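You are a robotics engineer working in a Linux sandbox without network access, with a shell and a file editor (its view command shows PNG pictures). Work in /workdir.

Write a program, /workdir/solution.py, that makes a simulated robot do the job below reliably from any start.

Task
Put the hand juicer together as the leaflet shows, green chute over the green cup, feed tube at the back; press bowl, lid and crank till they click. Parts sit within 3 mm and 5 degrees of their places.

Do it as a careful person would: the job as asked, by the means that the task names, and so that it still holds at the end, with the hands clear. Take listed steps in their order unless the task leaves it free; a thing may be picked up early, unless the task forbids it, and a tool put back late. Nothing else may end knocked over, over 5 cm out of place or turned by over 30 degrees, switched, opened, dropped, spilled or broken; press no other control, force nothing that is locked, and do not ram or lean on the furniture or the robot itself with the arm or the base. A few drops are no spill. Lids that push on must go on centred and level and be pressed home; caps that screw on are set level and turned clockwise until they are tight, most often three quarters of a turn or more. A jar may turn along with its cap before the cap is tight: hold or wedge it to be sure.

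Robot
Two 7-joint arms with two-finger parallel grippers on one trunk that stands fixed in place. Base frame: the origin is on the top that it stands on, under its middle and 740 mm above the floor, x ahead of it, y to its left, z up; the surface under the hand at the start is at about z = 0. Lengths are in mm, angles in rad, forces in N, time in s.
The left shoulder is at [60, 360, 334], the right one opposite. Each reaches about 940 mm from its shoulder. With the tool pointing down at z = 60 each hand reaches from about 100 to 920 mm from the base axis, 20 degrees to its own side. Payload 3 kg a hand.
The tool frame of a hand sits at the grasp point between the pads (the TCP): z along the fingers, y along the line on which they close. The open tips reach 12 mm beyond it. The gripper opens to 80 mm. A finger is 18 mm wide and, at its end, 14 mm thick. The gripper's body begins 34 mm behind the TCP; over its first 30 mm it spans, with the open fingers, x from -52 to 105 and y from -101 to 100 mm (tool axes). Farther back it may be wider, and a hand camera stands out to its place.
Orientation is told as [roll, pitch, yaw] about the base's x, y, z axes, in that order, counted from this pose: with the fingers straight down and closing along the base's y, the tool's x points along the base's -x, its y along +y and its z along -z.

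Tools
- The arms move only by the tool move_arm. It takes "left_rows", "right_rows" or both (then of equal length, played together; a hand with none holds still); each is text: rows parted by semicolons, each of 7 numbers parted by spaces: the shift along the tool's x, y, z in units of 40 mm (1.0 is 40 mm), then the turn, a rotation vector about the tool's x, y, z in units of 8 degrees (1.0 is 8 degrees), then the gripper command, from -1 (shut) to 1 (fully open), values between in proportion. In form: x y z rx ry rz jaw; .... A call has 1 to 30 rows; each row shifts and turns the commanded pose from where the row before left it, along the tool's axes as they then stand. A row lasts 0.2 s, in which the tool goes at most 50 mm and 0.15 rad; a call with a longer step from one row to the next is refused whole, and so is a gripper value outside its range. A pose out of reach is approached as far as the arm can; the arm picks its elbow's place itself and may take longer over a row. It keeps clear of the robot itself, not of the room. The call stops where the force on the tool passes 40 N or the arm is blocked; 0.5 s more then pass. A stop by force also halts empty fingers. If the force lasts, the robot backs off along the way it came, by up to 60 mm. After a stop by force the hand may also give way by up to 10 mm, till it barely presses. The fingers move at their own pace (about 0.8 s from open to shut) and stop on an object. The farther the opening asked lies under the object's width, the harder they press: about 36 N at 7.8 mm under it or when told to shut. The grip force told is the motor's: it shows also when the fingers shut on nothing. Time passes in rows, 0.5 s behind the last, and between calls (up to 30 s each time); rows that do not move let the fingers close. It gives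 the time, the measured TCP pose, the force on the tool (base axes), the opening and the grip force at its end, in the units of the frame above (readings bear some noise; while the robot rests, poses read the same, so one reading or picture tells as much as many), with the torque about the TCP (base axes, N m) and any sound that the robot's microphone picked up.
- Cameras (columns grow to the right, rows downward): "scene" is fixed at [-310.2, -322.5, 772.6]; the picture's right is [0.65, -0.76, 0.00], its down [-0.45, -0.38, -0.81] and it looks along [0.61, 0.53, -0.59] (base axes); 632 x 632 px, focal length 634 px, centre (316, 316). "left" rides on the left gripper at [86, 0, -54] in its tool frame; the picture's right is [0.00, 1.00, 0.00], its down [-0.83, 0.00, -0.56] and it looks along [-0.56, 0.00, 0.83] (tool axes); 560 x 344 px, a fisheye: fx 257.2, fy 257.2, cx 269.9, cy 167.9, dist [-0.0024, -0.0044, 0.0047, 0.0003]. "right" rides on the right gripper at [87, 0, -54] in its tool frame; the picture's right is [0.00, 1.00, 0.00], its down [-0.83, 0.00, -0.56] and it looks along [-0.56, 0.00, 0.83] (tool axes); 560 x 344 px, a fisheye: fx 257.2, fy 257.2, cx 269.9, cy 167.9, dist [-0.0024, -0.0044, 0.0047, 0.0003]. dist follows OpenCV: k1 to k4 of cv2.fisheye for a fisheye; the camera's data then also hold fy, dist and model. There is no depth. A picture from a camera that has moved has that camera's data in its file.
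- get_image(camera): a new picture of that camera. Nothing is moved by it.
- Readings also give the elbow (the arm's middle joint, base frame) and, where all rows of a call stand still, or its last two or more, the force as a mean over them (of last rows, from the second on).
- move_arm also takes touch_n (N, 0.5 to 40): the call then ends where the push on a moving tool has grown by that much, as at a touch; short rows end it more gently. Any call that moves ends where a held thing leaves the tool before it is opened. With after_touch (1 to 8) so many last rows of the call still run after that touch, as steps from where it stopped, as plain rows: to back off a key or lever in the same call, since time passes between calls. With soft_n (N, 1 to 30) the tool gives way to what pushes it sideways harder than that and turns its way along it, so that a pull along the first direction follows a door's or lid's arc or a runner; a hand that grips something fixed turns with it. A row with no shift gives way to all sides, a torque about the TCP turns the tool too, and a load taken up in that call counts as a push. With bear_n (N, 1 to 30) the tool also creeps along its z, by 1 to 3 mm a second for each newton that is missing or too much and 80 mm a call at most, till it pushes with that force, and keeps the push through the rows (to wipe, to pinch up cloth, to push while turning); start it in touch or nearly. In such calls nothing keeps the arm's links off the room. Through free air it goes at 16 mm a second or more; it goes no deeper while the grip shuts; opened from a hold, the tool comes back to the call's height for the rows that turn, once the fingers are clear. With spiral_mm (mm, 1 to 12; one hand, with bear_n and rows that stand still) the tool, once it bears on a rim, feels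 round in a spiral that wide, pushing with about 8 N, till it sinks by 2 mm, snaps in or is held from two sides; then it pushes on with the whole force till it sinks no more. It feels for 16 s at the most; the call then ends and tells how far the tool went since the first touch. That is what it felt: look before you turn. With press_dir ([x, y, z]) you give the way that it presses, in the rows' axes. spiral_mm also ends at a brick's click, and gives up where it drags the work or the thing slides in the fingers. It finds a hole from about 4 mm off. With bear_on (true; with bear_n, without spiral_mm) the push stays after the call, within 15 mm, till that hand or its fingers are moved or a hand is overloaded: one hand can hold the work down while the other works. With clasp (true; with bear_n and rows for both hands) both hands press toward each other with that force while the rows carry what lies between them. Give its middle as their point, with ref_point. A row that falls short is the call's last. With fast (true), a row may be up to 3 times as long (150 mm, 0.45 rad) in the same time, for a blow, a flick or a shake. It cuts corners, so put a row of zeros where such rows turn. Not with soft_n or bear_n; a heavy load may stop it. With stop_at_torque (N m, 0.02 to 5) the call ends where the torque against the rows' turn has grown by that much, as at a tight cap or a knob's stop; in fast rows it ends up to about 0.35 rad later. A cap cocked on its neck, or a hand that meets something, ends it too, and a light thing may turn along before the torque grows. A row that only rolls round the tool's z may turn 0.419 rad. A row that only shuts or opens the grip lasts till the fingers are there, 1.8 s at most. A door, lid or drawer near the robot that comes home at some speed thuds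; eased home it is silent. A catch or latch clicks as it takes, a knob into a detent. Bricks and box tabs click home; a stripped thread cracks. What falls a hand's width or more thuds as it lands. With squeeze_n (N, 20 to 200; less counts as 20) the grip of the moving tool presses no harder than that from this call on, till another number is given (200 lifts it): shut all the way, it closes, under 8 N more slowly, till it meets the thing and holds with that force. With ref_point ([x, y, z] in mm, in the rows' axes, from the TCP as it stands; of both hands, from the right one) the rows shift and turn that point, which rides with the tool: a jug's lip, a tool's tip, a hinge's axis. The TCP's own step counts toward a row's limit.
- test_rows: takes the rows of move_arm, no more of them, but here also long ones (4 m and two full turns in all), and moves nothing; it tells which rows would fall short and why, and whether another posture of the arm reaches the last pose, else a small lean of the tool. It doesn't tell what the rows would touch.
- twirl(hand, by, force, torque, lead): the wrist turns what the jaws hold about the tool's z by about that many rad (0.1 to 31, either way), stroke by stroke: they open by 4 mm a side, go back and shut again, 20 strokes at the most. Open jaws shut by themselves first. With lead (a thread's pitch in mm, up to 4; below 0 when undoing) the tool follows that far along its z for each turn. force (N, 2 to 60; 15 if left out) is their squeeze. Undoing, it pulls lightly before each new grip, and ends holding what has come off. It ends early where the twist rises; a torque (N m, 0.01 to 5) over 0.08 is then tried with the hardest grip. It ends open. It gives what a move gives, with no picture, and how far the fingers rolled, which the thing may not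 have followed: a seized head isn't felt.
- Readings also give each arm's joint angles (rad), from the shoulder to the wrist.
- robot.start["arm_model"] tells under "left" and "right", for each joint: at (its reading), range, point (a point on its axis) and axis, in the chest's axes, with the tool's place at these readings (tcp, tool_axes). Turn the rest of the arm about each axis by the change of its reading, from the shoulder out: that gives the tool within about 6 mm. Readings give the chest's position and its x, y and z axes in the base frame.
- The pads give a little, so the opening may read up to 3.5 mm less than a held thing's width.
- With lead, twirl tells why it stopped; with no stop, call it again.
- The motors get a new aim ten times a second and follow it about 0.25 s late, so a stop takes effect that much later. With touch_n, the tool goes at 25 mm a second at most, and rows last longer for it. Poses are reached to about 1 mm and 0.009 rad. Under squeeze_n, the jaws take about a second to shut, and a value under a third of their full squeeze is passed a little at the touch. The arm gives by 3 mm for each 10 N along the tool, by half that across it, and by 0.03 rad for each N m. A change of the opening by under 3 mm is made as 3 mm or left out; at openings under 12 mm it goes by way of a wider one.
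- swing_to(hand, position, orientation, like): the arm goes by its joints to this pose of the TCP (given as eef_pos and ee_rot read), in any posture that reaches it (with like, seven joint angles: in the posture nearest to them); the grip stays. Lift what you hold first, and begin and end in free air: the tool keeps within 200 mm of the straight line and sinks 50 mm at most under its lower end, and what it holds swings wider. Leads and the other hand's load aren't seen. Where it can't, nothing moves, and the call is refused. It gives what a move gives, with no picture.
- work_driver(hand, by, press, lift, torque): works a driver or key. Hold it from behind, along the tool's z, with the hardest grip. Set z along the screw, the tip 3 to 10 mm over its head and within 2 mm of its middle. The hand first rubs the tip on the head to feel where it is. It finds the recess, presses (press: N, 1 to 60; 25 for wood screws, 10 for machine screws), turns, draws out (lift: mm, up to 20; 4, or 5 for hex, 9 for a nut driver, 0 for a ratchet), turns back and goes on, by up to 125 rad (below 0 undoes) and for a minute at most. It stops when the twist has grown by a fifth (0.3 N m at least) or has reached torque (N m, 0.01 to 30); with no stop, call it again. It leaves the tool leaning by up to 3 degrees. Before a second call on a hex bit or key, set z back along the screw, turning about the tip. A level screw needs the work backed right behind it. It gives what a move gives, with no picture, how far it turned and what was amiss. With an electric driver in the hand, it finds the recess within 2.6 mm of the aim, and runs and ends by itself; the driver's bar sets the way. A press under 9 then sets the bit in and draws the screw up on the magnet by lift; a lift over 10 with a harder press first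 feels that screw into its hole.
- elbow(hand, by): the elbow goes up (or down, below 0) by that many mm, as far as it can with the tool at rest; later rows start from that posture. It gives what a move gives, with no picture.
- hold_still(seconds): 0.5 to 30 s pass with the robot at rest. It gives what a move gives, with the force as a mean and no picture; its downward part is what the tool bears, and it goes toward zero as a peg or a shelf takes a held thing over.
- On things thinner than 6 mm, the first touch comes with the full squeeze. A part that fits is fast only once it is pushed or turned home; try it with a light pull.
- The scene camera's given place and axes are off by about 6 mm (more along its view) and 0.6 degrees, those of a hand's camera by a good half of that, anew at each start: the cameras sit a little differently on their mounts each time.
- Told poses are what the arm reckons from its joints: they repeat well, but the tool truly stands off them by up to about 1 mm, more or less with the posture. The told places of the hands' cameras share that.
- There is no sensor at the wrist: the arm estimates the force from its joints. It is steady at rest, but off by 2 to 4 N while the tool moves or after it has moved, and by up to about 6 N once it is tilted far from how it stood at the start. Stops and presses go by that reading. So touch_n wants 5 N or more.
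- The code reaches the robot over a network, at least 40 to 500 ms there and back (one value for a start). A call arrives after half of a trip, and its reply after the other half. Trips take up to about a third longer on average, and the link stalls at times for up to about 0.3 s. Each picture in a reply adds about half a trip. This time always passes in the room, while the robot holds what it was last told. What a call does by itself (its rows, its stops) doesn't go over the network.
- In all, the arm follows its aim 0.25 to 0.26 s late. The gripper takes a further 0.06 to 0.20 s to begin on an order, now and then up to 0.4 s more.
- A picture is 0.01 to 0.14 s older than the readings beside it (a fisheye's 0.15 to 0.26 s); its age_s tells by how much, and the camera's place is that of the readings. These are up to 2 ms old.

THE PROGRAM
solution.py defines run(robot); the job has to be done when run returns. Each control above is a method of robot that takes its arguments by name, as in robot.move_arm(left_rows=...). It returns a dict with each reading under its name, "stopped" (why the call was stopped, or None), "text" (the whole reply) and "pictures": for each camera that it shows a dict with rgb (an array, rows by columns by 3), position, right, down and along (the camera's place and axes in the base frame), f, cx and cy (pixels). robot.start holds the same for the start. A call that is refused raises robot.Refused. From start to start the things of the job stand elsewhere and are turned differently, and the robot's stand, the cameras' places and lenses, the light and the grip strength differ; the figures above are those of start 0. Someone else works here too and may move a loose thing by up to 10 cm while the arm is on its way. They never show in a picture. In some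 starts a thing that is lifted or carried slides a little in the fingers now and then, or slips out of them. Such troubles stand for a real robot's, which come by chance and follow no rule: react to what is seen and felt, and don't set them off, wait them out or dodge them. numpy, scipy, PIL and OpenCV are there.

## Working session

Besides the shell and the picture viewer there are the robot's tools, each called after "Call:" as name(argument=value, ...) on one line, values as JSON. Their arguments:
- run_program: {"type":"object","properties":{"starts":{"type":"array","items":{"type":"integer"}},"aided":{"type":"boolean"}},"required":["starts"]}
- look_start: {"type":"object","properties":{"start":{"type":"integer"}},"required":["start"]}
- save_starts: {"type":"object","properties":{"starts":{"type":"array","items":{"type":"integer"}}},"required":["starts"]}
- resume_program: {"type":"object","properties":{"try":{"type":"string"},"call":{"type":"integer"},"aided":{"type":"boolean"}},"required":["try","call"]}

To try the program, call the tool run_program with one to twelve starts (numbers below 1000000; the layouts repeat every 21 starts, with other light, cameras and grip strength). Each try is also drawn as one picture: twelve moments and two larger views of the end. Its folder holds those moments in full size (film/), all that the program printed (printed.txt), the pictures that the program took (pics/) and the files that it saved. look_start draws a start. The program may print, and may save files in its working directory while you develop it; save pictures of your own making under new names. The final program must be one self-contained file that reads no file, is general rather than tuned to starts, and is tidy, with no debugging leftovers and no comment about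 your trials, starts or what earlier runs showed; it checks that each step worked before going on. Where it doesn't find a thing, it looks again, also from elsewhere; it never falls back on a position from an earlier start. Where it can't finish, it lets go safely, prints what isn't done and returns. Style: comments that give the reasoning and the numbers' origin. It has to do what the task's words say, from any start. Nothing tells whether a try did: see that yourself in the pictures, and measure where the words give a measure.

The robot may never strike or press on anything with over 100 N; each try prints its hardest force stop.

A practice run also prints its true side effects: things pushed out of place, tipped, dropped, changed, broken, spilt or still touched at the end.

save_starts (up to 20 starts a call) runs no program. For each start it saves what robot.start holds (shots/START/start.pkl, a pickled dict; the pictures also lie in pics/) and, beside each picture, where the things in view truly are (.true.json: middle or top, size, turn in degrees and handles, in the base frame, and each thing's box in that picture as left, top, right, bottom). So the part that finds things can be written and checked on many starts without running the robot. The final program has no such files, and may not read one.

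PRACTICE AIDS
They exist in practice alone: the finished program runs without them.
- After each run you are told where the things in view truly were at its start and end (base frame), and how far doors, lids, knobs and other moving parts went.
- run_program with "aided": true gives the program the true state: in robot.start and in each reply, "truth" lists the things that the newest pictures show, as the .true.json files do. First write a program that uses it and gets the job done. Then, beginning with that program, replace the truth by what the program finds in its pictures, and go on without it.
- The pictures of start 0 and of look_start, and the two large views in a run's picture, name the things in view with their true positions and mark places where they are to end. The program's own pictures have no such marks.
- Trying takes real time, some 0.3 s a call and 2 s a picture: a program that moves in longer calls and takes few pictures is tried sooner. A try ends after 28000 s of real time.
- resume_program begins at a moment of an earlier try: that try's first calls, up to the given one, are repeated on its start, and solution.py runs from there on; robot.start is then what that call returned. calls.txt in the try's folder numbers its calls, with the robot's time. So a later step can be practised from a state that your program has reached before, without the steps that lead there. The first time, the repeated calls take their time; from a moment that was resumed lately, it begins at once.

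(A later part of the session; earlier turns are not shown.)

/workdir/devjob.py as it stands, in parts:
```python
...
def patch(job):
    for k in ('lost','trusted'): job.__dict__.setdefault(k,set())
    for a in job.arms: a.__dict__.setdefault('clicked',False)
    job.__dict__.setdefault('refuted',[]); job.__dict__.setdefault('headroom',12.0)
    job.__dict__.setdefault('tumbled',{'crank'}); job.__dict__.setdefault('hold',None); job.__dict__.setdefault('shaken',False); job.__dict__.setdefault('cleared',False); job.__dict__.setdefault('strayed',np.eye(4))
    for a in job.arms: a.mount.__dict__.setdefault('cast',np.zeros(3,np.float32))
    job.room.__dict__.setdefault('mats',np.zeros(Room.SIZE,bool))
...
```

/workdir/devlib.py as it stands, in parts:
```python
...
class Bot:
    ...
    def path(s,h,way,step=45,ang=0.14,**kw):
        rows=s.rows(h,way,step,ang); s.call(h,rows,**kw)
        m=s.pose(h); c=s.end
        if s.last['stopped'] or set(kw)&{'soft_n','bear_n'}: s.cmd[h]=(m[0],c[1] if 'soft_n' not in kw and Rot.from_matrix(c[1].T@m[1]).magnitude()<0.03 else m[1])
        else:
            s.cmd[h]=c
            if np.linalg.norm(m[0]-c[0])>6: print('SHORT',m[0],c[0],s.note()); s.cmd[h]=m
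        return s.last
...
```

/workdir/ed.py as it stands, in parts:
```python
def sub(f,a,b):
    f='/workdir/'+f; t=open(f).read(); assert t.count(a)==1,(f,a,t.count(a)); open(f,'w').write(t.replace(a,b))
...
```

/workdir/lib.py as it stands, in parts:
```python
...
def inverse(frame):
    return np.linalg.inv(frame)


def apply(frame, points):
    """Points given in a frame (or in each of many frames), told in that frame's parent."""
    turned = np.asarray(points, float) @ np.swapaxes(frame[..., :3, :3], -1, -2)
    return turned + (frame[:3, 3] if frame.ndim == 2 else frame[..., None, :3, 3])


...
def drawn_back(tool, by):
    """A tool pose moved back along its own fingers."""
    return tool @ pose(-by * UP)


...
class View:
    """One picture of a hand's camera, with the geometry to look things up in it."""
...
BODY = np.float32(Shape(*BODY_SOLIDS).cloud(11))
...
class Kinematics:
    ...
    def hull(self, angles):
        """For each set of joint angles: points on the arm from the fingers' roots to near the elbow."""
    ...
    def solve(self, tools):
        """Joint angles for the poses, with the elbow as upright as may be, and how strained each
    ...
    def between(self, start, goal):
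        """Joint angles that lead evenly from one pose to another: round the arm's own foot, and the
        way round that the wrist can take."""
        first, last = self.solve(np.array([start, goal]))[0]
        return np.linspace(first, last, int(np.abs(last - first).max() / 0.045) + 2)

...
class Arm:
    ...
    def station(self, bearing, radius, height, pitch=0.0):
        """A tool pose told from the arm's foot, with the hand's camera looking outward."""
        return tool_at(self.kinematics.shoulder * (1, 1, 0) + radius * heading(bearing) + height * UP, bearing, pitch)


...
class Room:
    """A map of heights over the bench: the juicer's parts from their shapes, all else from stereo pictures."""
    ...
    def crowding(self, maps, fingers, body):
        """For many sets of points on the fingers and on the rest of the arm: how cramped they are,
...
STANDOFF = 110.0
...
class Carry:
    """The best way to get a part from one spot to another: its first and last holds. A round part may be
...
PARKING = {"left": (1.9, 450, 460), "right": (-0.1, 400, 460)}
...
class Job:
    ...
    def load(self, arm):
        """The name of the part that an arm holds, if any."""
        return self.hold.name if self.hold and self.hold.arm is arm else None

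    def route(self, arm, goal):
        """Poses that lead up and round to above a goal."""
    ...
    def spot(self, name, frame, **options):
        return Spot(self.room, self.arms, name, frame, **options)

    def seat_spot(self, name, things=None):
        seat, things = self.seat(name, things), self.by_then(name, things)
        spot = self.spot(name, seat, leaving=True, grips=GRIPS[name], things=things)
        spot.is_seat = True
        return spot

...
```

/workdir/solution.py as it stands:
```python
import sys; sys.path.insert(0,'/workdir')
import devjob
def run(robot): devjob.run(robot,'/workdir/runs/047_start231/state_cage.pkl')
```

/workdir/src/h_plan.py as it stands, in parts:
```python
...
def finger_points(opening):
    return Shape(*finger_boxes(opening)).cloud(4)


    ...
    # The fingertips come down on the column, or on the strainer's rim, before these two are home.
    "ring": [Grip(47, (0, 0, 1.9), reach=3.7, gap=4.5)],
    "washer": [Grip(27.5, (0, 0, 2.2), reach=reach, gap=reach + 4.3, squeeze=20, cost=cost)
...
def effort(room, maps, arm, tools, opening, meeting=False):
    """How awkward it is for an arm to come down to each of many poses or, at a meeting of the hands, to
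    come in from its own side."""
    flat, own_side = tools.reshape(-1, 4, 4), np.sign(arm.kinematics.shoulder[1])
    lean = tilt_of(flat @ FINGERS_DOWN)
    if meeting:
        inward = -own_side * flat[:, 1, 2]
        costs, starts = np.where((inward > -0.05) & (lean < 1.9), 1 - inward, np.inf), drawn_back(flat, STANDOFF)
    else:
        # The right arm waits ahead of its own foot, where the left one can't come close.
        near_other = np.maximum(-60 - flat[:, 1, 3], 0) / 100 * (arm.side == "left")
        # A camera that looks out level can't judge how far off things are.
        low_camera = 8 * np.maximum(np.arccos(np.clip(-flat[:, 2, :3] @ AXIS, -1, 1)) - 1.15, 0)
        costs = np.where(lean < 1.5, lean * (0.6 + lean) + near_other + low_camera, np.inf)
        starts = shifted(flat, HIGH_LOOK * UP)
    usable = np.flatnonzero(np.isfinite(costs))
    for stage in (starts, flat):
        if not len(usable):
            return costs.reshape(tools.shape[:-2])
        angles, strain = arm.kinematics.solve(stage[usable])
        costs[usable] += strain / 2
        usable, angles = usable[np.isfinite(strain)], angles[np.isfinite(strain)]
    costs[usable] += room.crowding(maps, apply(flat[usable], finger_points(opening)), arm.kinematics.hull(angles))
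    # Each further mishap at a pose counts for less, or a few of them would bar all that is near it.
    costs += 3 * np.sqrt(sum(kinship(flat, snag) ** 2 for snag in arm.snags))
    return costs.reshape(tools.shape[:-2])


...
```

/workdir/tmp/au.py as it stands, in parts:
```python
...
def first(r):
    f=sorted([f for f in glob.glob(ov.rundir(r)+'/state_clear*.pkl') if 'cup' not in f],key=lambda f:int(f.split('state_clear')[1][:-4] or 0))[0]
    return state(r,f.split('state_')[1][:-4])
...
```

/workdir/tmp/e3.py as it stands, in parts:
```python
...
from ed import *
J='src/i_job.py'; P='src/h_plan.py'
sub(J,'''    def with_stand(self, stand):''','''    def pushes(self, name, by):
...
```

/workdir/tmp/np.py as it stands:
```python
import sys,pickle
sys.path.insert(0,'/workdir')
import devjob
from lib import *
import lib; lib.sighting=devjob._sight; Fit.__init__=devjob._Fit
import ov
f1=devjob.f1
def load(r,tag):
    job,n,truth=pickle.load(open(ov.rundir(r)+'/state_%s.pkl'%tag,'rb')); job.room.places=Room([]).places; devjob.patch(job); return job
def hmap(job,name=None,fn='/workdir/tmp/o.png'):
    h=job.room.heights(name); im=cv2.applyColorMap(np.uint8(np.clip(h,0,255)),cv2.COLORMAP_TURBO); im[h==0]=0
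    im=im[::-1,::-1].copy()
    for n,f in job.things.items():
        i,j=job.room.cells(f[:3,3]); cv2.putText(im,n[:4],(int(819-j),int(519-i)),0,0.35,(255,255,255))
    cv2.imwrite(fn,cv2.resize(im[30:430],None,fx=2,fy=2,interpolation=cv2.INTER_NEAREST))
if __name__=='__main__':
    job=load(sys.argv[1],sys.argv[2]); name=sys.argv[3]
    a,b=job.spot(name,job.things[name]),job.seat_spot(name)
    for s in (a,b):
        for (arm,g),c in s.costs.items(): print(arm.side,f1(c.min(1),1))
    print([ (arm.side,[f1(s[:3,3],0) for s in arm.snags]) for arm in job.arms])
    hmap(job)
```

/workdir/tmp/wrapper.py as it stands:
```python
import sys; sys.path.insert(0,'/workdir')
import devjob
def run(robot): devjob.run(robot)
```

```bash
cd /workdir && grep -H "leant\|passed its limit" runs/0[34]*/log.txt | cut -c1-250
```

```text
runs/030_start85/log.txt:      #447 t641 r {} pos 263.6 323.7 123.1 F 1.4 0.7 -1.7 w 4.0 stopped in row 6 (right hand): the arm was blocked (forearm on something outside)  ['the right forearm leant on something, up to 29 N']
runs/030_start85/log.txt:      #448 t642 r {} pos 264.9 323.1 121.9 F -1.9 0.6 -0.4 w 79.9   ['the right forearm leant on something, up to 16 N']
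runs/030_start85/log.txt:      #449 t644 r {} pos 264.9 323.1 121.9 F -1.8 0.7 -0.4 w 79.9   ['the right forearm leant on something, up to 8 N']
runs/030_start85/log.txt:      #450 t645 r {} pos 265.2 323.0 121.5 F -0.1 -0.7 -0.5 w 0.0   ['the right forearm leant on something, up to 16 N']
runs/030_start86/log.txt:      #309 t450 l {'touch_n': 26} pos 348.7 74.7 144.3 F -0.6 0.9 1.9 w 71.9 stopped in row 13 (left hand): the force on the tool passed its limit at 40 N (the readings are from after the stop) snap []
runs/030_start93/log.txt:      #171 t196 l {} pos 140.4 -252.4 85.4 F -3.2 -3.9 0.6 w 56.2 stopped in row 7 (left hand): the force on the tool passed its limit at 40 N (the readings are from after the stop)  []
runs/033_start105/log.txt:      #497 t612 r {'touch_n': 26} pos 347.2 175.9 170.9 F 1.0 1.5 2.5 w 49.7 stopped in row 12 (right hand): the force on the tool passed its limit at 41 N (the readings are from after the stop)  []
runs/033_start105/log.txt:      #588 t732 r {'touch_n': 26} pos 346.9 175.3 170.8 F 0.1 1.7 3.3 w 50.4 stopped in row 13 (right hand): the force on the tool passed its limit at 42 N (the readings are from after the stop)  []
runs/033_start105/log.txt:      #619 t772 r {'touch_n': 26} pos 346.9 175.9 170.6 F 0.9 2.1 3.1 w 50.4 stopped in row 12 (right hand): the force on the tool passed its limit at 42 N (the readings are from after the stop)  []
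runs/035_start157/log.txt:      #188 t230 r {} pos 330.6 315.4 94.1 F -0.2 2.1 2.9 w 57.1 stopped in row 1 (right hand): the force on the tool passed its limit at 40 N (the readings are from after the stop)  []
runs/035_start160/log.txt:      #184 t289 r {} pos 236.0 131.4 94.0 F -0.4 0.9 2.2 w 57.8 stopped in row 1 (right hand): the force on the tool passed its limit at 40 N (the readings are from after the stop)  []
runs/035_start165/log.txt:      #268 t386 r {'touch_n': 22} pos 336.0 68.9 144.2 F 2.5 -0.5 0.8 w 72.0 stopped in row 5 (right hand): the force on the tool passed its limit at 40 N (the readings are from after the stop) snap []
runs/036_start175/log.txt:      #265 t373 r {'touch_n': 22} pos 358.5 97.6 144.4 F -0.4 0.0 0.6 w 71.8 stopped in row 5 (right hand): the force on the tool passed its limit at 40 N (the readings are from after the stop) snap []
runs/042_start215/log.txt:      #258 t309 r {'touch_n': 22} pos 351.8 78.6 144.9 F -0.3 1.1 0.3 w 71.6 stopped in row 5 (right hand): the force on the tool passed its limit at 40 N (the readings are from after the stop) snap []
runs/047_start227/log.txt:      #197 t241 r {} pos 346.3 112.0 94.1 F 0.3 1.4 0.7 w 62.7 stopped in row 1 (right hand): the force on the tool passed its limit at 40 N (the readings are from after the stop)  []
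runs/047_start229/log.txt:      #480 t624 l {} pos 466.7 120.0 416.7 F 0.2 -3.3 1.8 w 21.4 stopped in row 6 (left hand): the arm was blocked (hand on something outside)  ['the left wrist leant on something, up to 23 N']
runs/047_start232/log.txt:      #517 t745 r {} pos 473.5 -109.7 379.0 F -1.9 2.4 0.4 w 68.4 stopped in row 8 (right hand): the arm was blocked (hand on something outside)  ['the right wrist leant on something, up to 36 N']
```

```bash
cd /workdir && cat > tmp/lean.py <<'EOF'
import sys; sys.path.insert(0,'/workdir')
import os; os.chdir('/workdir/tmp')
import devjob,pickle
from lib import *
np.set_printoptions(precision=2,suppress=True)
for run,v,st,back in (('047_start229',82,'crank',93),('047_start232',83,'cage480',130)):
    job,n,truth=pickle.load(open(f'/workdir/runs/{run}/state_{st}.pkl','rb'))
    d=pickle.load(open(f'/workdir/runs/{run}/v{v:03d}.pkl','rb'))
    arm=[a for a in job.arms if a.side==d['side']][0]
    view=View(d['picture'],arm.mount,d['width']); T=view.tool; print(run,d['side']); print(T)
    for b in (0,back,110):
        q,s=arm.kinematics.solve(drawn_back(T,b)[None]); H=arm.kinematics.hull(q)[0]
        print(b,q,s,'max x',H[H[:,0].argmax()],'min z',H[H[:,2].argmin()],'max y',H[H[:,1].argmax()], 'body maxx',H[:len(BODY),0].max())
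EOF
python3 tmp/lean.py
```

```text
047_start229 left
[[  0.28   0.26  -0.93 420.65]
 [ -0.78  -0.5   -0.37  93.5 ]
 [ -0.56   0.83   0.06 421.21]
 [  0.     0.     0.     1.  ]]
0 [[ 0.26  0.33 -0.02  1.81  0.99  2.38 -3.34]] [0.45] max x [707.13 157.75 406.81] min z [492.35 157.65 311.81] max y [397.7  337.38 599.24] body maxx 707.1299
93 [[ 0.13  0.58  0.03  1.45  1.    2.49 -3.25]] [0.31] max x [793.18 192.55 400.99] min z [578.39 192.45 305.99] max y [460.23 363.52 561.69] body maxx 793.1761
110 [[ 0.11  0.63  0.03  1.37  1.01  2.52 -3.22]] [0.29] max x [808.9  198.92 399.93] min z [594.12 198.82 304.93] max y [470.99 368.92 551.56] body maxx 808.90485
047_start232 right
[[ -0.4    0.2   -0.89 408.43]
 [ -0.87   0.21   0.44 -69.23]
 [  0.28   0.96   0.09 386.23]
 [  0.     0.     0.     1.  ]]
0 [[ 0.33  0.33 -0.06  1.91  1.05  2.27 -0.55]] [0.17] max x [ 688.94 -155.26  368.42] min z [ 492.53 -109.81  268.94] max y [475.44 -40.87 378.28] body maxx 688.9374
130 [[ 0.1   0.65  0.04  1.45  1.01  2.42 -0.45]] [0.17] max x [ 804.99 -212.7   356.86] min z [ 608.58 -167.25  257.38] max y [591.49 -98.31 366.71] body maxx 804.9852
110 [[ 0.13  0.59  0.03  1.53  1.01  2.4  -0.47]] [0.16] max x [ 787.13 -203.86  358.64] min z [ 590.73 -158.41  259.16] max y [573.64 -89.48 368.49] body maxx 787.13184
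```

```bash
cd /workdir && cat > tmp/e17.py <<'EOF'
import sys; sys.path.insert(0,'/workdir')
from ed import *
sub('src/h_plan.py','''        usable, angles = usable[np.isfinite(strain)], angles[np.isfinite(strain)]
    costs[usable] += room.crowding(maps, apply(flat[usable], finger_points(opening)), arm.kinematics.hull(angles))
''','''        usable, angles = usable[np.isfinite(strain)], angles[np.isfinite(strain)]
        # A hand that draws back from a meeting takes its wrist toward the wall.
        if meeting or stage is flat:
            fingers = apply(stage[usable], finger_points(opening))
            costs[usable] += room.crowding(maps, fingers, arm.kinematics.hull(angles))
''')
sub('src/h_plan.py','reach=3.7, gap=4.5)','reach=3.7, gap=6)')
EOF
python3 tmp/e17.py && python3 build.py && cat tmp/mc2.py | head -60
```

```text
from mc import *
o=pickle.load(open('mc%s.pkl'%sys.argv[1],'rb')); bad={x[:3] for x in o if x[3]=='NONE'}
out=[]
for job,r,name,k in cases(int(sys.argv[1])):
    if (r,name,k) not in bad or name in("washer","sieve") and k>0: continue
    f=job.things[name]; t=time.time()
    c=job.spot(name,f).cost
    s=drags(job.room,job.arms,name) if c==np.inf else []
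    print(r,name,k,f1(job.middle(name),0),'t%.1f'%tilt_of(f),'cost %.1f'%c,'shoves',len(s),'%.0fs'%(time.time()-t),flush=True)
```

```bash
cd /workdir && cat tmp/mc.py | head -50; cat > tmp/lean2.py <<'EOF'
import sys; sys.path.insert(0,'/workdir')
import os; os.chdir('/workdir/tmp')
import devjob,pickle,glob,time
from lib import *
np.set_printoptions(precision=2,suppress=True)
def load(f):
    job,n,truth=pickle.load(open(f,'rb')); job.room.places=Room([]).places; devjob.patch(job); return job
job=load('/workdir/runs/047_start229/state_crank.pkl')
print('empty',job.arms[0].kinematics.hull(np.zeros((0,7))).shape)
def bulge(job,arm,a,b):
    arm.aim=a; way=job.route(arm,b); m=0
    for s,e in zip(way,way[1:]): m=max(m,arm.kinematics.hull(arm.kinematics.between(s,e))[...,0].max())
    return m
for f,name in [(f,'crank') for f in sorted(glob.glob('/workdir/runs/04[347]*/state_crank.pkl'))]+[('/workdir/runs/047_start232/state_cage480.pkl','cage')]:
    job=load(f); t=time.time()
    c=Carry(job.spot(name,job.things[name]),job.seat_spot(name),job.busy)
    if not c.passed: print(f[14:],'direct %.1f'%c.cost); continue
    g,k=c.first.arm,c.passed.arm; T=c.offer@inverse(c.first.local)@c.passed.local
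    park=lambda a:a.station(*PARKING[a.side])
    print(f[14:],'relay %.1f'%c.cost,g.side,'bulges %.0f %.0f %.0f %.0f'%(bulge(job,g,c.first.tool,c.offer),bulge(job,g,drawn_back(c.offer,STANDOFF),park(g)),bulge(job,k,park(k),drawn_back(T,STANDOFF)),bulge(job,k,T,c.last.tool)),'%.0fs'%(time.time()-t),flush=True)
EOF
python3 tmp/lean2.py
```

```text
"""mc.py part : fallen poses at random, and whether there is a plan"""
from np import *
import glob,os,time,collections
def layouts():
    out={}
    for d in sorted(glob.glob('/workdir/runs/04[0-9]_start*')+glob.glob('/workdir/runs/03[0-9]_start*'),reverse=True):
        if os.path.exists(d+'/state_clear_cup.pkl'): out.setdefault(int(d[23:])%21,'%d:%s'%(int(d[14:17]),d[23:]))
    return dict(sorted(out.items()))
def fallen(job,name,rng,sd=55):
    shape=SHAPES[name]; R=job.room; h=R.heights(without=name)
    normals,heights=shape.floors
    for _ in range(200):
        d=unit(rng.normal(size=3)); fl=normals[(normals@d).argmax()]
        for a in (0.5,0.3,0.3): fl=shape.floor_near(fl,a)
        f=pose(turn=Rotation.align_vectors([[0,0,-1]],[fl])[0].as_rotvec())
        f=settled(shape,f)
        if name in('ring','washer'): f=np.eye(4)
        f=shifted(f,-apply(f,shape.points)[:,2].min()*UP); f=shifted(f,-apply(f,shape.middle)*(1,1,0))
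        p=job.middle(name)*(1,1,0)+rng.normal(size=3)*(sd,sd,0)
        f=yawed(rng.uniform(0,7),p)@f; c=apply(f,R.clouds[name][::3])
        if h[R.cells(c)].max()>0 or min(length(c[:,:2]-ft[:2]).min() for ft in R.feet)<85 or c[:,0].min()<20: continue
        return f
def cases(part,n=4):
    for lay,r in layouts().items():
        if lay%2!=part and part<2: continue
        job=load(r,'clear_cup'); base=dict(job.things); rng=np.random.default_rng(lay)
        for a in job.arms: a.snags=[]
        for name in SEATS:
            job.things.update(base); job.things.update(job.by_then(name)); home=job.things[name]
            job.seated={o:pose(SEATS[o]) for o in itertools.takewhile(name.__ne__,SEATS)}
            for k in range(n):
                job.things[name]=home; f=fallen(job,name,rng)
                if f is None: continue
                job.things[name]=f
                yield job,r,name,k
if __name__=='__main__':
    out=[]
    for job,r,name,k in cases(int(sys.argv[1])):
        f=job.things[name]; s=job.spot(name,f); c=s.cost; how='direct'
        if c==np.inf:
            juicer=job.with_stand(job.things['stand'])
            how='hindered' if job.spot(name,f,things=juicer).cost<np.inf else 'NONE'
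        gap=job.room.gaps(job.middle(name))
        out.append((r,name,k,how,c,tilt_of(f),job.middle(name),gap,f))
    pickle.dump(out,open('mc%s.pkl'%sys.argv[1],'wb'))
empty (0, 3695, 3)
043_start216/state_crank.pkl direct 0.9
043_start217/state_crank.pkl relay 4.1 right bulges 553 641 562 462 5s
043_start218/state_crank.pkl direct 0.9
043_start219/state_crank.pkl relay 4.7 left bulges 611 663 637 590 3s
043_start221/state_crank.pkl relay 4.0 right bulges 553 641 562 462 4s
043_start222/state_crank.pkl relay 4.2 right bulges 572 631 513 425 3s
044_start216/state_crank.pkl direct 1.1
044_start220/state_crank.pkl direct 1.0
044_start224/state_crank.pkl relay 3.4 right bulges 588 626 545 487 4s
044_start226/state_crank.pkl direct 0.9
047_start223/state_crank.pkl relay 5.0 left bulges 623 658 628 586 4s
047_start227/state_crank.pkl relay 4.6 left bulges 603 656 720 649 3s
047_start228/state_crank.pkl direct 1.5
047_start229/state_crank.pkl relay 4.0 left bulges 550 588 561 462 3s
047_start230/state_crank.pkl relay 4.1 left bulges 654 722 704 656 3s
047_start232/state_crank.pkl relay 3.4 left bulges 596 674 588 544 3s
047_start233/state_crank.pkl relay 3.6 right bulges 582 637 579 457 4s
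047_start232/state_cage480.pkl relay 4.2 right bulges 567 557 587 526 5s
```

```bash
cd /workdir && cp tmp/wrapper.py solution.py && rm -rf tmp/src_049 && cp -r src tmp/src_049
```

```text
(no output)
```

Call:
run_program(starts=[234,235,236,237,238,239,240,241,242,243,244,245], aided=true)

```text
start 234: the program ran to its end; ended at 981 s after 542 calls; force stops 0; side effects: none; picture: runs/049_start234/film.png
truly, at the start (base frame, mm): juicer stand middle [324.0, 86.0, 58.0], turned -81.0 degrees; clear juice cup middle [380.0, -123.0, 26.0], turned -4.0 degrees; green pulp cup middle [359.0, -201.0, 26.0], turned -88.0 degrees; pip sieve middle [159.0, 45.0, 9.0], turned -36.0 degrees; orange sealing ring middle [462.0, 101.0, 20.0], turned -86.0 degrees; green wiper cage middle [220.0, 339.0, 26.0], turned -97.0 degrees; brown auger middle [258.0, -155.0, 48.0], turned 111.0 degrees; white thrust washer middle [467.0, 26.0, 20.0], turned -86.0 degrees; green pusher middle [547.0, -213.0, 16.0], turned -55.0 degrees; juicing bowl middle [479.0, 325.0, 23.0], turned 87.0 degrees; juicer lid middle [366.0, 330.0, 26.0], turned -87.0 degrees; crank middle [103.0, -88.0, 9.0], turned -125.0 degrees; leaflet middle [649.0, 108.0, 133.0], turned -90.0 degrees; black cartridge middle [441.0, 510.0, 44.0], turned -90.0 degrees; large white ring middle [458.0, -278.0, 20.0], turned -90.0 degrees; swan-neck spout middle [426.0, 588.0, 79.0], turned -90.0 degrees
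truly, at the end (base frame, mm): juicer stand middle [324.0, 86.0, 58.0], turned -81.0 degrees; clear juice cup middle [312.0, 170.0, 38.0], turned 34.0 degrees; green pulp cup middle [337.0, 1.0, 38.0], turned 175.0 degrees; pip sieve middle [312.0, 170.0, 63.0], turned 77.0 degrees; green wiper cage middle [325.0, 86.0, 116.0], turned -29.0 degrees; steel strainer middle [325.0, 86.0, 121.0], turned -166.0 degrees; brown auger middle [324.0, 85.0, 146.0], turned 134.0 degrees; green pusher middle [351.0, 91.0, 176.0], turned 43.0 degrees; juicing bowl middle [324.0, 84.0, 109.0], turned -81.0 degrees; juicer lid middle [324.0, 86.0, 152.0], turned -82.0 degrees; crank middle [330.0, 45.0, 204.0], turned -82.0 degrees; leaflet middle [642.0, -550.0, 133.0], turned -90.0 degrees; large white ring middle [458.0, -342.0, 20.0], turned -90.0 degrees; small white ring middle [393.0, -342.0, 20.0], turned -90.0 degrees; blue valve middle [325.0, -342.0, 41.0], turned -90.0 degrees
Trying again, as the auger doesn't seem to sit in its place.

start 235: the program ran to its end; ended at 1018 s after 568 calls; force stops 0; side effects: none; picture: runs/049_start235/film.png
truly, at the start (base frame, mm): juicer stand middle [340.0, 56.0, 58.0], turned -97.0 degrees; clear juice cup middle [343.0, -124.0, 26.0], turned 0.0 degrees; green pulp cup middle [371.0, -199.0, 26.0], turned -95.0 degrees; pip sieve middle [228.0, -189.0, 9.0], turned -96.0 degrees; orange sealing ring middle [480.0, 144.0, 20.0], turned -90.0 degrees; green wiper cage middle [194.0, 60.0, 26.0], turned -39.0 degrees; steel strainer middle [209.0, 285.0, 31.0], turned 164.0 degrees; brown auger middle [24.0, -139.0, 48.0], turned 123.0 degrees; white thrust washer middle [480.0, 69.0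, 20.0], turned -90.0 degrees; green pusher middle [589.0, -261.0, 16.0], turned -155.0 degrees; juicing bowl middle [461.0, 291.0, 23.0], turned -83.0 degrees; juicer lid middle [327.0, 305.0, 26.0], turned 47.0 degrees; crank middle [200.0, -86.0, 9.0], turned -161.0 degrees; leaflet middle [634.0, 156.0, 133.0], turned -90.0 degrees; leaflet middle [642.0, -550.0, 133.0], turned -90.0 degrees; large white ring middle [458.0, -342.0, 20.0], turned -90.0 degrees
truly, at the end (base frame, mm): juicer stand middle [340.0, 56.0, 58.0], turned -97.0 degrees; clear juice cup middle [351.0, 141.0, 38.0], turned 142.0 degrees; green pulp cup middle [330.0, -28.0, 38.0], turned -86.0 degrees; pip sieve middle [351.0, 141.0, 63.0], turned -72.0 degrees; green wiper cage middle [341.0, 56.0, 116.0], turned -76.0 degrees; steel strainer middle [340.0, 56.0, 121.0], turned -114.0 degrees; brown auger middle [340.0, 56.0, 146.0], turned 87.0 degrees; green pusher middle [367.0, 54.0, 176.0], turned 93.0 degrees; juicing bowl middle [340.0, 55.0, 109.0], turned -97.0 degrees; juicer lid middle [340.0, 56.0, 152.0], turned -97.0 degrees; crank middle [335.0, 16.0, 204.0], turned -98.0 degrees; leaflet middle [642.0, -550.0, 133.0], turned -90.0 degrees; large white ring middle [458.0, -342.0, 20.0], turned -90.0 degrees; small white ring middle [393.0, -342.0, 20.0], turned -90.0 degrees

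start 236: the program ran to its end; ended at 1052 s after 520 calls; force stops 0; side effects: none; picture: runs/049_start236/film.png
truly, at the start (base frame, mm): juicer stand middle [351.0, 78.0, 58.0], turned -89.0 degrees; clear juice cup middle [361.0, -99.0, 26.0], turned -80.0 degrees; green pulp cup middle [452.0, -195.0, 26.0], turned -135.0 degrees; pip sieve middle [168.0, 39.0, 9.0], turned -98.0 degrees; orange sealing ring middle [491.0, 167.0, 20.0], turned -97.0 degrees; green wiper cage middle [199.0, 304.0, 26.0], turned 136.0 degrees; steel strainer middle [225.0, 150.0, 31.0], turned 167.0 degrees; brown auger middle [253.0, 54.0, 48.0], turned 156.0 degrees; white thrust washer middle [483.0, 92.0, 20.0], turned -97.0 degrees; green pusher middle [176.0, -52.0, 16.0], turned -105.0 degrees; juicing bowl middle [509.0, 394.0, 23.0], turned 80.0 degrees; juicer lid middle [348.0, 327.0, 26.0], turned -68.0 degrees; crank middle [470.0, -18.0, 39.0], turned -97.0 degrees; black cartridge middle [441.0, 510.0, 44.0], turned -90.0 degrees; swan-neck spout middle [426.0, 588.0, 79.0], turned -90.0 degrees; white cartridge middle [341.0, 510.0, 44.0], turned -90.0 degrees
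truly, at the end (base frame, mm): juicer stand middle [351.0, 78.0, 58.0], turned -89.0 degrees; clear juice cup middle [350.0, 163.0, 38.0], turned -60.0 degrees; green pulp cup middle [352.0, -8.0, 38.0], turned -75.0 degrees; pip sieve middle [350.0, 163.0, 63.0], turned 158.0 degrees; orange sealing ring middle [351.0, 78.0, 84.0], turned -19.0 degrees; green wiper cage middle [351.0, 77.0, 116.0], turned 46.0 degrees; steel strainer middle [351.0, 77.0, 121.0], turned 138.0 degrees; brown auger middle [351.0, 77.0, 146.0], turned -87.0 degrees; white thrust washer middle [351.0, 77.0, 150.0], turned -14.0 degrees; green pusher middle [377.0, 78.0, 176.0], turned -149.0 degrees; juicing bowl middle [351.0, 76.0, 109.0], turned -89.0 degrees; juicer lid middle [351.0, 78.0, 152.0], turned -90.0 degrees; crank middle [352.0, 36.0, 204.0], turned -88.0 degrees; leaflet middle [642.0, -550.0, 133.0], turned -90.0 degrees; large white ring middle [458.0, -342.0, 20.0], turned -90.0 degrees; small white ring middle [393.0, -342.0, 20.0], turned -90.0 degrees

start 237: the program ran to its end; ended at 1036 s after 600 calls; force stops 0; side effects: none; picture: runs/049_start237/film.png
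truly, at the start (base frame, mm): juicer stand middle [287.0, 402.0, 58.0], turned -18.0 degrees; clear juice cup middle [355.0, 206.0, 26.0], turned 64.0 degrees; green pulp cup middle [390.0, 104.0, 26.0], turned -78.0 degrees; pip sieve middle [92.0, 144.0, 9.0], turned -38.0 degrees; orange sealing ring middle [493.0, 413.0, 20.0], turned -92.0 degrees; green wiper cage middle [184.0, 605.0, 26.0], turned -56.0 degrees; steel strainer middle [284.0, 551.0, 31.0], turned 177.0 degrees; brown auger middle [203.0, 225.0, 48.0], turned 59.0 degrees; white thrust washer middle [490.0, 338.0, 20.0], turned -92.0 degrees; green pusher middle [522.0, 89.0, 16.0], turned 94.0 degrees; juicing bowl middle [491.0, 654.0, 23.0], turned -179.0 degrees; juicer lid middle [349.0, 690.0, 26.0], turned -96.0 degrees; crank middle [486.0, 227.0, 39.0], turned -92.0 degrees; large white ring middle [458.0, 22.0, 20.0], turned -90.0 degrees; large white ring middle [458.0, -42.0, 20.0], turned -90.0 degrees; small white ring middle [393.0, 22.0, 20.0], turned -90.0 degrees
truly, at the end (base frame, mm): juicer stand middle [327.0, 402.0, 58.0], turned -39.0 degrees; clear juice cup middle [260.0, 456.0, 38.0], turned -155.0 degrees; green pulp cup middle [395.0, 349.0, 38.0], turned -57.0 degrees; pip sieve middle [260.0, 456.0, 63.0], turned 43.0 degrees; green wiper cage middle [327.0, 402.0, 116.0], turned -104.0 degrees; steel strainer middle [328.0, 402.0, 121.0], turned 137.0 degrees; brown auger middle [327.0, 402.0, 146.0], turned 66.0 degrees; green pusher middle [344.0, 423.0, 176.0], turned 85.0 degrees; juicing bowl middle [329.0, 401.0, 109.0], turned -39.0 degrees; juicer lid middle [327.0, 402.0, 152.0], turned -39.0 degrees; crank middle [359.0, 376.0, 204.0], turned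 -40.0 degrees; swivel spout middle [473.0, -289.0, 45.0], turned 180.0 degrees; valve shroud middle [428.0, -445.0, 23.0], turned -90.0 degrees; leaflet middle [642.0, -250.0, 133.0], turned -90.0 degrees

start 238: the program ran to its end; ended at 1347 s after 693 calls; force stops 0; side effects: none; picture: runs/049_start238/film.png
truly, at the start (base frame, mm): juicer stand middle [358.0, 97.0, 58.0], turned -91.0 degrees; clear juice cup middle [302.0, -148.0, 26.0], turned -80.0 degrees; green pulp cup middle [448.0, -205.0, 26.0], turned -91.0 degrees; pip sieve middle [94.0, -70.0, 9.0], turned -28.0 degrees; orange sealing ring middle [476.0, 125.0, 20.0], turned -88.0 degrees; green wiper cage middle [204.0, 321.0, 26.0], turned -44.0 degrees; steel strainer middle [150.0, 175.0, 31.0], turned -26.0 degrees; brown auger middle [222.0, -51.0, 48.0], turned 9.0 degrees; white thrust washer middle [479.0, 50.0, 20.0], turned -88.0 degrees; green pusher middle [557.0, -243.0, 16.0], turned 160.0 degrees; juicing bowl middle [478.0, 298.0, 23.0], turned -90.0 degrees; juicer lid middle [370.0, 308.0, 26.0], turned -90.0 degrees; crank middle [239.0, 122.0, 9.0], turned 88.0 degrees; leaflet middle [641.0, 63.0, 133.0], turned -92.0 degrees; large white ring middle [458.0, -278.0, 20.0], turned -90.0 degrees; large white ring middle [458.0, -342.0, 20.0], turned -90.0 degrees
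truly, at the end (base frame, mm): juicer stand middle [358.0, 97.0, 58.0], turned -91.0 degrees; clear juice cup middle [359.0, 182.0, 38.0], turned -66.0 degrees; green pulp cup middle [356.0, 12.0, 38.0], turned -69.0 degrees; pip sieve middle [359.0, 183.0, 63.0], turned -84.0 degrees; green wiper cage middle [358.0, 97.0, 116.0], turned 22.0 degrees; steel strainer middle [357.0, 97.0, 121.0], turned -171.0 degrees; brown auger middle [358.0, 97.0, 146.0], turned 37.0 degrees; green pusher middle [385.0, 96.0, 176.0], turned -97.0 degrees; juicing bowl middle [358.0, 95.0, 109.0], turned -91.0 degrees; juicer lid middle [358.0, 97.0, 152.0], turned -91.0 degrees; crank middle [357.0, 56.0, 204.0], turned -91.0 degrees; leaflet middle [642.0, -550.0, 133.0], turned -90.0 degrees; large white ring middle [458.0, -342.0, 20.0], turned -90.0 degrees; small white ring middle [393.0, -342.0, 20.0], turned -90.0 degrees
Trying again, as the green cup isn't where it was.
Trying again, as the strainer has slipped out.

start 239: the program ran to its end; ended at 1311 s after 669 calls; force stops 0; side effects: none; picture: runs/049_start239/film.png
truly, at the start (base frame, mm): juicer stand middle [363.0, 117.0, 58.0], turned -95.0 degrees; clear juice cup middle [347.0, -70.0, 26.0], turned 19.0 degrees; green pulp cup middle [393.0, -150.0, 26.0], turned -93.0 degrees; pip sieve middle [217.0, -123.0, 9.0], turned 34.0 degrees; orange sealing ring middle [478.0, 115.0, 20.0], turned -90.0 degrees; green wiper cage middle [306.0, 355.0, 26.0], turned -81.0 degrees; steel strainer middle [149.0, 49.0, 31.0], turned -88.0 degrees; brown auger middle [232.0, -43.0, 48.0], turned -76.0 degrees; white thrust washer middle [478.0, 40.0, 20.0], turned -90.0 degrees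; green pusher middle [572.0, -257.0, 16.0], turned 10.0 degrees; juicing bowl middle [575.0, 367.0, 23.0], turned -91.0 degrees; juicer lid middle [185.0, 212.0, 26.0], turned -149.0 degrees; crank middle [478.0, -71.0, 39.0], turned -90.0 degrees; leaflet middle [643.0, 53.0, 133.0], turned -91.0 degrees; large white ring middle [458.0, -278.0, 20.0], turned -90.0 degrees; large white ring middle [458.0, -342.0, 20.0], turned -90.0 degrees
truly, at the end (base frame, mm): juicer stand middle [363.0, 117.0, 58.0], turned -95.0 degrees; clear juice cup middle [370.0, 204.0, 38.0], turned -71.0 degrees; green pulp cup middle [356.0, 31.0, 38.0], turned -68.0 degrees; pip sieve middle [370.0, 203.0, 63.0], turned 60.0 degrees; orange sealing ring middle [363.0, 117.0, 84.0], turned -151.0 degrees; green wiper cage middle [363.0, 118.0, 116.0], turned 19.0 degrees; steel strainer middle [363.0, 117.0, 121.0], turned -134.0 degrees; brown auger middle [363.0, 117.0, 146.0], turned 1.0 degrees; white thrust washer middle [363.0, 117.0, 150.0], turned 63.0 degrees; green pusher middle [390.0, 116.0, 176.0], turned -145.0 degrees; juicing bowl middle [363.0, 116.0, 109.0], turned -95.0 degrees; juicer lid middle [363.0, 117.0, 152.0], turned -94.0 degrees; crank middle [359.0, 77.0, 204.0], turned -96.0 degrees; leaflet middle [642.0, -550.0, 133.0], turned -90.0 degrees; large white ring middle [458.0, -342.0, 20.0], turned -90.0 degrees; small white ring middle [393.0, -342.0, 20.0], turned -90.0 degrees
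Trying again, as the clear cup has slipped out.
Trying again, as the clear cup lies otherwise than it seemed.
Trying again, as the clear cup lies otherwise than it seemed.
Trying again, as the ring doesn't seem to sit in its place.
Trying again, as the ring lies otherwise than it seemed.

start 240: the program did not end by itself; ended at 104 s after 83 calls; force stops 0; side effects: none; picture: runs/049_start240/film.png
truly, at the start (base frame, mm): juicer stand middle [319.0, 65.0, 58.0], turned -89.0 degrees; clear juice cup middle [292.0, -132.0, 26.0], turned -78.0 degrees; green pulp cup middle [416.0, -202.0, 26.0], turned -97.0 degrees; pip sieve middle [142.0, -251.0, 9.0], turned 92.0 degrees; orange sealing ring middle [481.0, 121.0, 20.0], turned -90.0 degrees; green wiper cage middle [117.0, 205.0, 26.0], turned -81.0 degrees; steel strainer middle [365.0, 370.0, 31.0], turned 20.0 degrees; brown auger middle [123.0, -49.0, 48.0], turned -67.0 degrees; white thrust washer middle [481.0, 46.0, 20.0], turned -90.0 degrees; green pusher middle [532.0, -219.0, 16.0], turned 177.0 degrees; juicing bowl middle [343.0, 255.0, 23.0], turned 175.0 degrees; juicer lid middle [146.0, 85.0, 26.0], turned -2.0 degrees; crank middle [465.0, 11.0, 18.0], turned -4.0 degrees; leaflet middle [643.0, 62.0, 133.0], turned -88.0 degrees; blue draining board middle [481.0, 6.0, 14.0], turned -90.0 degrees; large white ring middle [458.0, -278.0, 20.0], turned -90.0 degrees
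truly, at the end (base frame, mm): juicer stand middle [319.0, 65.0, 58.0], turned -89.0 degrees; clear juice cup middle [292.0, -132.0, 26.0], turned -78.0 degrees; green pulp cup middle [416.0, -202.0, 26.0], turned -97.0 degrees; pip sieve middle [142.0, -251.0, 9.0], turned 92.0 degrees; orange sealing ring middle [481.0, 121.0, 20.0], turned -90.0 degrees; green wiper cage middle [117.0, 205.0, 26.0], turned -81.0 degrees; steel strainer middle [365.0, 370.0, 31.0], turned 20.0 degrees; brown auger middle [123.0, -49.0, 48.0], turned -67.0 degrees; white thrust washer middle [481.0, 46.0, 20.0], turned -90.0 degrees; green pusher middle [532.0, -219.0, 16.0], turned 177.0 degrees; juicing bowl middle [343.0, 255.0, 23.0], turned 175.0 degrees; juicer lid middle [146.0, 85.0, 26.0], turned -2.0 degrees; crank middle [465.0, 11.0, 18.0], turned -4.0 degrees; blue draining board middle [481.0, 6.0, 14.0], turned -90.0 degrees; red valve middle [325.0, -278.0, 41.0], turned -90.0 degrees; black sealing washer middle [258.0, -278.0, 21.0], turned -90.0 degrees

start 241: the program ran to its end; ended at 878 s after 491 calls; force stops 0; side effects: none; picture: runs/049_start241/film.png
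truly, at the start (base frame, mm): juicer stand middle [331.0, 315.0, 58.0], turned -100.0 degrees; clear juice cup middle [372.0, 123.0, 26.0], turned -93.0 degrees; green pulp cup middle [354.0, 0.0, 26.0], turned 165.0 degrees; pip sieve middle [197.0, 33.0, 9.0], turned -20.0 degrees; orange sealing ring middle [458.0, 327.0, 20.0], turned -88.0 degrees; green wiper cage middle [118.0, 476.0, 26.0], turned -78.0 degrees; steel strainer middle [137.0, 206.0, 31.0], turned -169.0 degrees; brown auger middle [258.0, 110.0, 48.0], turned -16.0 degrees; white thrust washer middle [461.0, 253.0, 20.0], turned -88.0 degrees; green pusher middle [592.0, -29.0, 16.0], turned 72.0 degrees; juicing bowl middle [477.0, 514.0, 23.0], turned -85.0 degrees; juicer lid middle [346.0, 540.0, 26.0], turned 4.0 degrees; crank middle [464.0, 141.0, 39.0], turned -88.0 degrees; leaflet middle [642.0, -350.0, 133.0], turned -90.0 degrees; swivel spout middle [473.0, -389.0, 45.0], turned 180.0 degrees; grey spout rest middle [473.0, -380.0, 23.0], turned -90.0 degrees
truly, at the end (base frame, mm): juicer stand middle [331.0, 315.0, 58.0], turned -100.0 degrees; clear juice cup middle [316.0, 231.0, 38.0], turned -43.0 degrees; green pulp cup middle [345.0, 400.0, 38.0], turned -25.0 degrees; pip sieve middle [317.0, 231.0, 63.0], turned -1.0 degrees; orange sealing ring middle [330.0, 315.0, 84.0], turned -147.0 degrees; green wiper cage middle [118.0, 476.0, 26.0], turned -78.0 degrees; steel strainer middle [137.0, 206.0, 31.0], turned -169.0 degrees; brown auger middle [258.0, 110.0, 48.0], turned -16.0 degrees; white thrust washer middle [461.0, 252.0, 20.0], turned -88.0 degrees; green pusher middle [592.0, -29.0, 16.0], turned 72.0 degrees; juicing bowl middle [331.0, 317.0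, 109.0], turned 83.0 degrees; juicer lid middle [346.0, 540.0, 26.0], turned 4.0 degrees; crank middle [464.0, 141.0, 39.0], turned -88.0 degrees; swivel spout middle [473.0, -389.0, 45.0], turned 180.0 degrees; leaflet middle [642.0, -350.0, 133.0], turned -90.0 degrees
Trying again, as the ring doesn't seem to sit in its place.
Trying again, as the ring lies otherwise than it seemed.
Trying again, as the bowl has moved.
Trying again, as the bowl doesn't click.
Trying again, as the bowl doesn't click.
Trying again, as the bowl doesn't click.
Trying again, as the bowl doesn't click.
Trying again, as the bowl doesn't click.
Trying again, as the bowl doesn't click.
Trying again, as the bowl doesn't click.
Trying again, as the bowl doesn't click.
Trying again, as the bowl doesn't click.
Trying again, as the bowl doesn't click.
Trying again, as the bowl doesn't click.
Trying again, as the bowl doesn't click.
Trying again, as the bowl doesn't click.
Stopped, as the bowl has been tried too often. Not done: bowl, cage, strainer, auger, washer, lid, pusher, crank.

start 242: the program ran to its end; ended at 1064 s after 573 calls; force stops 0; side effects: none; picture: runs/049_start242/film.png
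truly, at the start (base frame, mm): juicer stand middle [355.0, 69.0, 58.0], turned -89.0 degrees; clear juice cup middle [347.0, -117.0, 26.0], turned 133.0 degrees; green pulp cup middle [330.0, -201.0, 26.0], turned 84.0 degrees; pip sieve middle [182.0, -161.0, 9.0], turned -79.0 degrees; orange sealing ring middle [483.0, 143.0, 20.0], turned -89.0 degrees; green wiper cage middle [106.0, 95.0, 26.0], turned 11.0 degrees; steel strainer middle [194.0, -18.0, 31.0], turned 119.0 degrees; brown auger middle [232.0, -92.0, 48.0], turned 179.0 degrees; white thrust washer middle [484.0, 68.0, 20.0], turned -89.0 degrees; green pusher middle [464.0, -188.0, 16.0], turned -104.0 degrees; juicing bowl middle [473.0, 304.0, 23.0], turned -98.0 degrees; juicer lid middle [337.0, 314.0, 26.0], turned -147.0 degrees; crank middle [229.0, 95.0, 9.0], turned 102.0 degrees; leaflet middle [651.0, 137.0, 133.0], turned -90.0 degrees; large white ring middle [458.0, -278.0, 20.0], turned -90.0 degrees; large white ring middle [458.0, -342.0, 20.0], turned -90.0 degrees
truly, at the end (base frame, mm): juicer stand middle [355.0, 69.0, 58.0], turned -89.0 degrees; clear juice cup middle [353.0, 156.0, 38.0], turned 148.0 degrees; green pulp cup middle [357.0, -17.0, 38.0], turned -20.0 degrees; pip sieve middle [352.0, 156.0, 63.0], turned -62.0 degrees; green wiper cage middle [355.0, 69.0, 116.0], turned 141.0 degrees; steel strainer middle [355.0, 69.0, 121.0], turned 119.0 degrees; brown auger middle [355.0, 69.0, 146.0], turned -134.0 degrees; green pusher middle [382.0, 70.0, 176.0], turned 17.0 degrees; juicing bowl middle [355.0, 67.0, 109.0], turned -89.0 degrees; juicer lid middle [355.0, 69.0, 152.0], turned -89.0 degrees; crank middle [356.0, 28.0, 204.0], turned -88.0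 degrees; leaflet middle [642.0, -550.0, 133.0], turned -90.0 degrees; large white ring middle [458.0, -342.0, 20.0], turned -90.0 degrees; small white ring middle [393.0, -342.0, 20.0], turned -90.0 degrees
Trying again, as the hand didn't get down to the ring.

start 243: the program did not end by itself; ended at 84 s after 83 calls; force stops 0; side effects: none; picture: runs/049_start243/film.png
truly, at the start (base frame, mm): juicer stand middle [369.0, 132.0, 58.0], turned -90.0 degrees; clear juice cup middle [351.0, -101.0, 26.0], turned -136.0 degrees; green pulp cup middle [353.0, -188.0, 26.0], turned -88.0 degrees; pip sieve middle [118.0, 130.0, 9.0], turned -7.0 degrees; orange sealing ring middle [478.0, 115.0, 20.0], turned -90.0 degrees; green wiper cage middle [249.0, 5.0, 26.0], turned 18.0 degrees; steel strainer middle [191.0, 248.0, 31.0], turned 74.0 degrees; brown auger middle [170.0, -149.0, 48.0], turned -135.0 degrees; white thrust washer middle [478.0, 40.0, 20.0], turned -90.0 degrees; green pusher middle [561.0, -200.0, 16.0], turned -160.0 degrees; juicing bowl middle [478.0, 298.0, 23.0], turned -90.0 degrees; juicer lid middle [316.0, 345.0, 26.0], turned -92.0 degrees; crank middle [471.0, -156.0, 16.0], turned -8.0 degrees; large white ring middle [458.0, -278.0, 20.0], turned -90.0 degrees; large white ring middle [458.0, -342.0, 20.0], turned -90.0 degrees; leaflet middle [642.0, 75.0, 133.0], turned -90.0 degrees
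truly, at the end (base frame, mm): juicer stand middle [369.0, 132.0, 58.0], turned -90.0 degrees; clear juice cup middle [351.0, -101.0, 26.0], turned -136.0 degrees; green pulp cup middle [353.0, -188.0, 26.0], turned -88.0 degrees; pip sieve middle [118.0, 130.0, 9.0], turned -7.0 degrees; orange sealing ring middle [478.0, 115.0, 20.0], turned -90.0 degrees; green wiper cage middle [249.0, 5.0, 26.0], turned 18.0 degrees; steel strainer middle [191.0, 248.0, 31.0], turned 74.0 degrees; brown auger middle [170.0, -149.0, 48.0], turned -135.0 degrees; white thrust washer middle [478.0, 40.0, 20.0], turned -90.0 degrees; green pusher middle [561.0, -200.0, 16.0], turned -160.0 degrees; juicing bowl middle [478.0, 298.0, 23.0], turned -90.0 degrees; juicer lid middle [316.0, 345.0, 26.0], turned -92.0 degrees; crank middle [471.0, -156.0, 16.0], turned -8.0 degrees; blue draining board middle [478.0, 0.0, 14.0], turned -90.0 degrees; red valve middle [325.0, -278.0, 41.0], turned -90.0 degrees; black sealing washer middle [258.0, -278.0, 21.0], turned -90.0 degrees

start 244: the program ran to its end; ended at 1051 s after 555 calls; force stops 0; side effects: none; picture: runs/049_start244/film.png
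truly, at the start (base frame, mm): juicer stand middle [236.0, 132.0, 58.0], turned 6.0 degrees; clear juice cup middle [330.0, -162.0, 26.0], turned -108.0 degrees; green pulp cup middle [499.0, -175.0, 26.0], turned -169.0 degrees; pip sieve middle [160.0, -121.0, 9.0], turned -89.0 degrees; orange sealing ring middle [483.0, 141.0, 20.0], turned -90.0 degrees; green wiper cage middle [210.0, 292.0, 26.0], turned -10.0 degrees; steel strainer middle [397.0, -18.0, 31.0], turned 0.0 degrees; brown auger middle [223.0, 18.0, 48.0], turned 2.0 degrees; white thrust washer middle [483.0, 66.0, 20.0], turned -90.0 degrees; juicing bowl middle [487.0, 283.0, 23.0], turned -86.0 degrees; juicer lid middle [342.0, 316.0, 26.0], turned -63.0 degrees; crank middle [524.0, -2.0, 17.0], turned 96.0 degrees; leaflet middle [647.0, 101.0, 133.0], turned -90.0 degrees; large white ring middle [458.0, -278.0, 20.0], turned -90.0 degrees; blue draining board middle [483.0, 26.0, 14.0], turned -90.0 degrees; large white ring middle [458.0, -342.0, 20.0], turned -90.0 degrees
truly, at the end (base frame, mm): juicer stand middle [236.0, 132.0, 58.0], turned 6.0 degrees; clear juice cup middle [150.0, 122.0, 38.0], turned -177.0 degrees; green pulp cup middle [321.0, 142.0, 38.0], turned -103.0 degrees; pip sieve middle [150.0, 122.0, 63.0], turned -113.0 degrees; green wiper cage middle [237.0, 132.0, 116.0], turned 60.0 degrees; steel strainer middle [236.0, 131.0, 121.0], turned -23.0 degrees; green pusher middle [233.0, 158.0, 176.0], turned 168.0 degrees; juicing bowl middle [238.0, 132.0, 109.0], turned 6.0 degrees; juicer lid middle [236.0, 132.0, 152.0], turned 7.0 degrees; crank middle [277.0, 136.0, 204.0], turned 7.0 degrees; leaflet middle [642.0, -550.0, 133.0], turned -90.0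 degrees; large white ring middle [458.0, -342.0, 20.0], turned -90.0 degrees; small white ring middle [393.0, -342.0, 20.0], turned -90.0 degrees; blue valve middle [325.0, -342.0, 41.0], turned -90.0 degrees

start 245: the program did not end by itself; ended at 94 s after 83 calls; force stops 0; side effects: none; picture: runs/049_start245/film.png
truly, at the start (base frame, mm): juicer stand middle [349.0, 104.0, 58.0], turned -90.0 degrees; clear juice cup middle [308.0, -110.0, 26.0], turned -173.0 degrees; green pulp cup middle [286.0, -201.0, 26.0], turned -87.0 degrees; pip sieve middle [150.0, -65.0, 9.0], turned 128.0 degrees; orange sealing ring middle [476.0, 134.0, 20.0], turned -88.0 degrees; green wiper cage middle [357.0, 305.0, 26.0], turned 103.0 degrees; steel strainer middle [197.0, 285.0, 31.0], turned -78.0 degrees; brown auger middle [168.0, 89.0, 48.0], turned -34.0 degrees; white thrust washer middle [478.0, 59.0, 20.0], turned -88.0 degrees; green pusher middle [250.0, 74.0, 16.0], turned -3.0 degrees; juicing bowl middle [469.0, 291.0, 23.0], turned -95.0 degrees; juicer lid middle [354.0, 415.0, 26.0], turned 2.0 degrees; crank middle [456.0, -194.0, 9.0], turned 148.0 degrees; leaflet middle [632.0, 72.0, 133.0], turned -90.0 degrees; blue draining board middle [480.0, 19.0, 14.0], turned -88.0 degrees; black cartridge middle [441.0, 510.0, 44.0], turned -90.0 degrees
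truly, at the end (base frame, mm): juicer stand middle [349.0, 104.0, 58.0], turned -90.0 degrees; clear juice cup middle [308.0, -110.0, 26.0], turned -173.0 degrees; green pulp cup middle [286.0, -201.0, 26.0], turned -87.0 degrees; pip sieve middle [150.0, -65.0, 9.0], turned 128.0 degrees; orange sealing ring middle [476.0, 134.0, 20.0], turned -88.0 degrees; green wiper cage middle [357.0, 305.0, 26.0], turned 103.0 degrees; steel strainer middle [197.0, 285.0, 31.0], turned -78.0 degrees; brown auger middle [168.0, 89.0, 48.0], turned -34.0 degrees; white thrust washer middle [478.0, 59.0, 20.0], turned -88.0 degrees; green pusher middle [250.0, 74.0, 16.0], turned -3.0 degrees; juicing bowl middle [469.0, 291.0, 23.0], turned -95.0 degrees; juicer lid middle [354.0, 415.0, 26.0], turned 2.0 degrees; crank middle [456.0, -194.0, 9.0], turned 148.0 degrees; blue draining board middle [480.0, 19.0, 14.0], turned -88.0 degrees; red valve middle [325.0, -278.0, 41.0], turned -90.0 degrees; black sealing washer middle [258.0, -278.0, 21.0], turned -90.0 degrees
```

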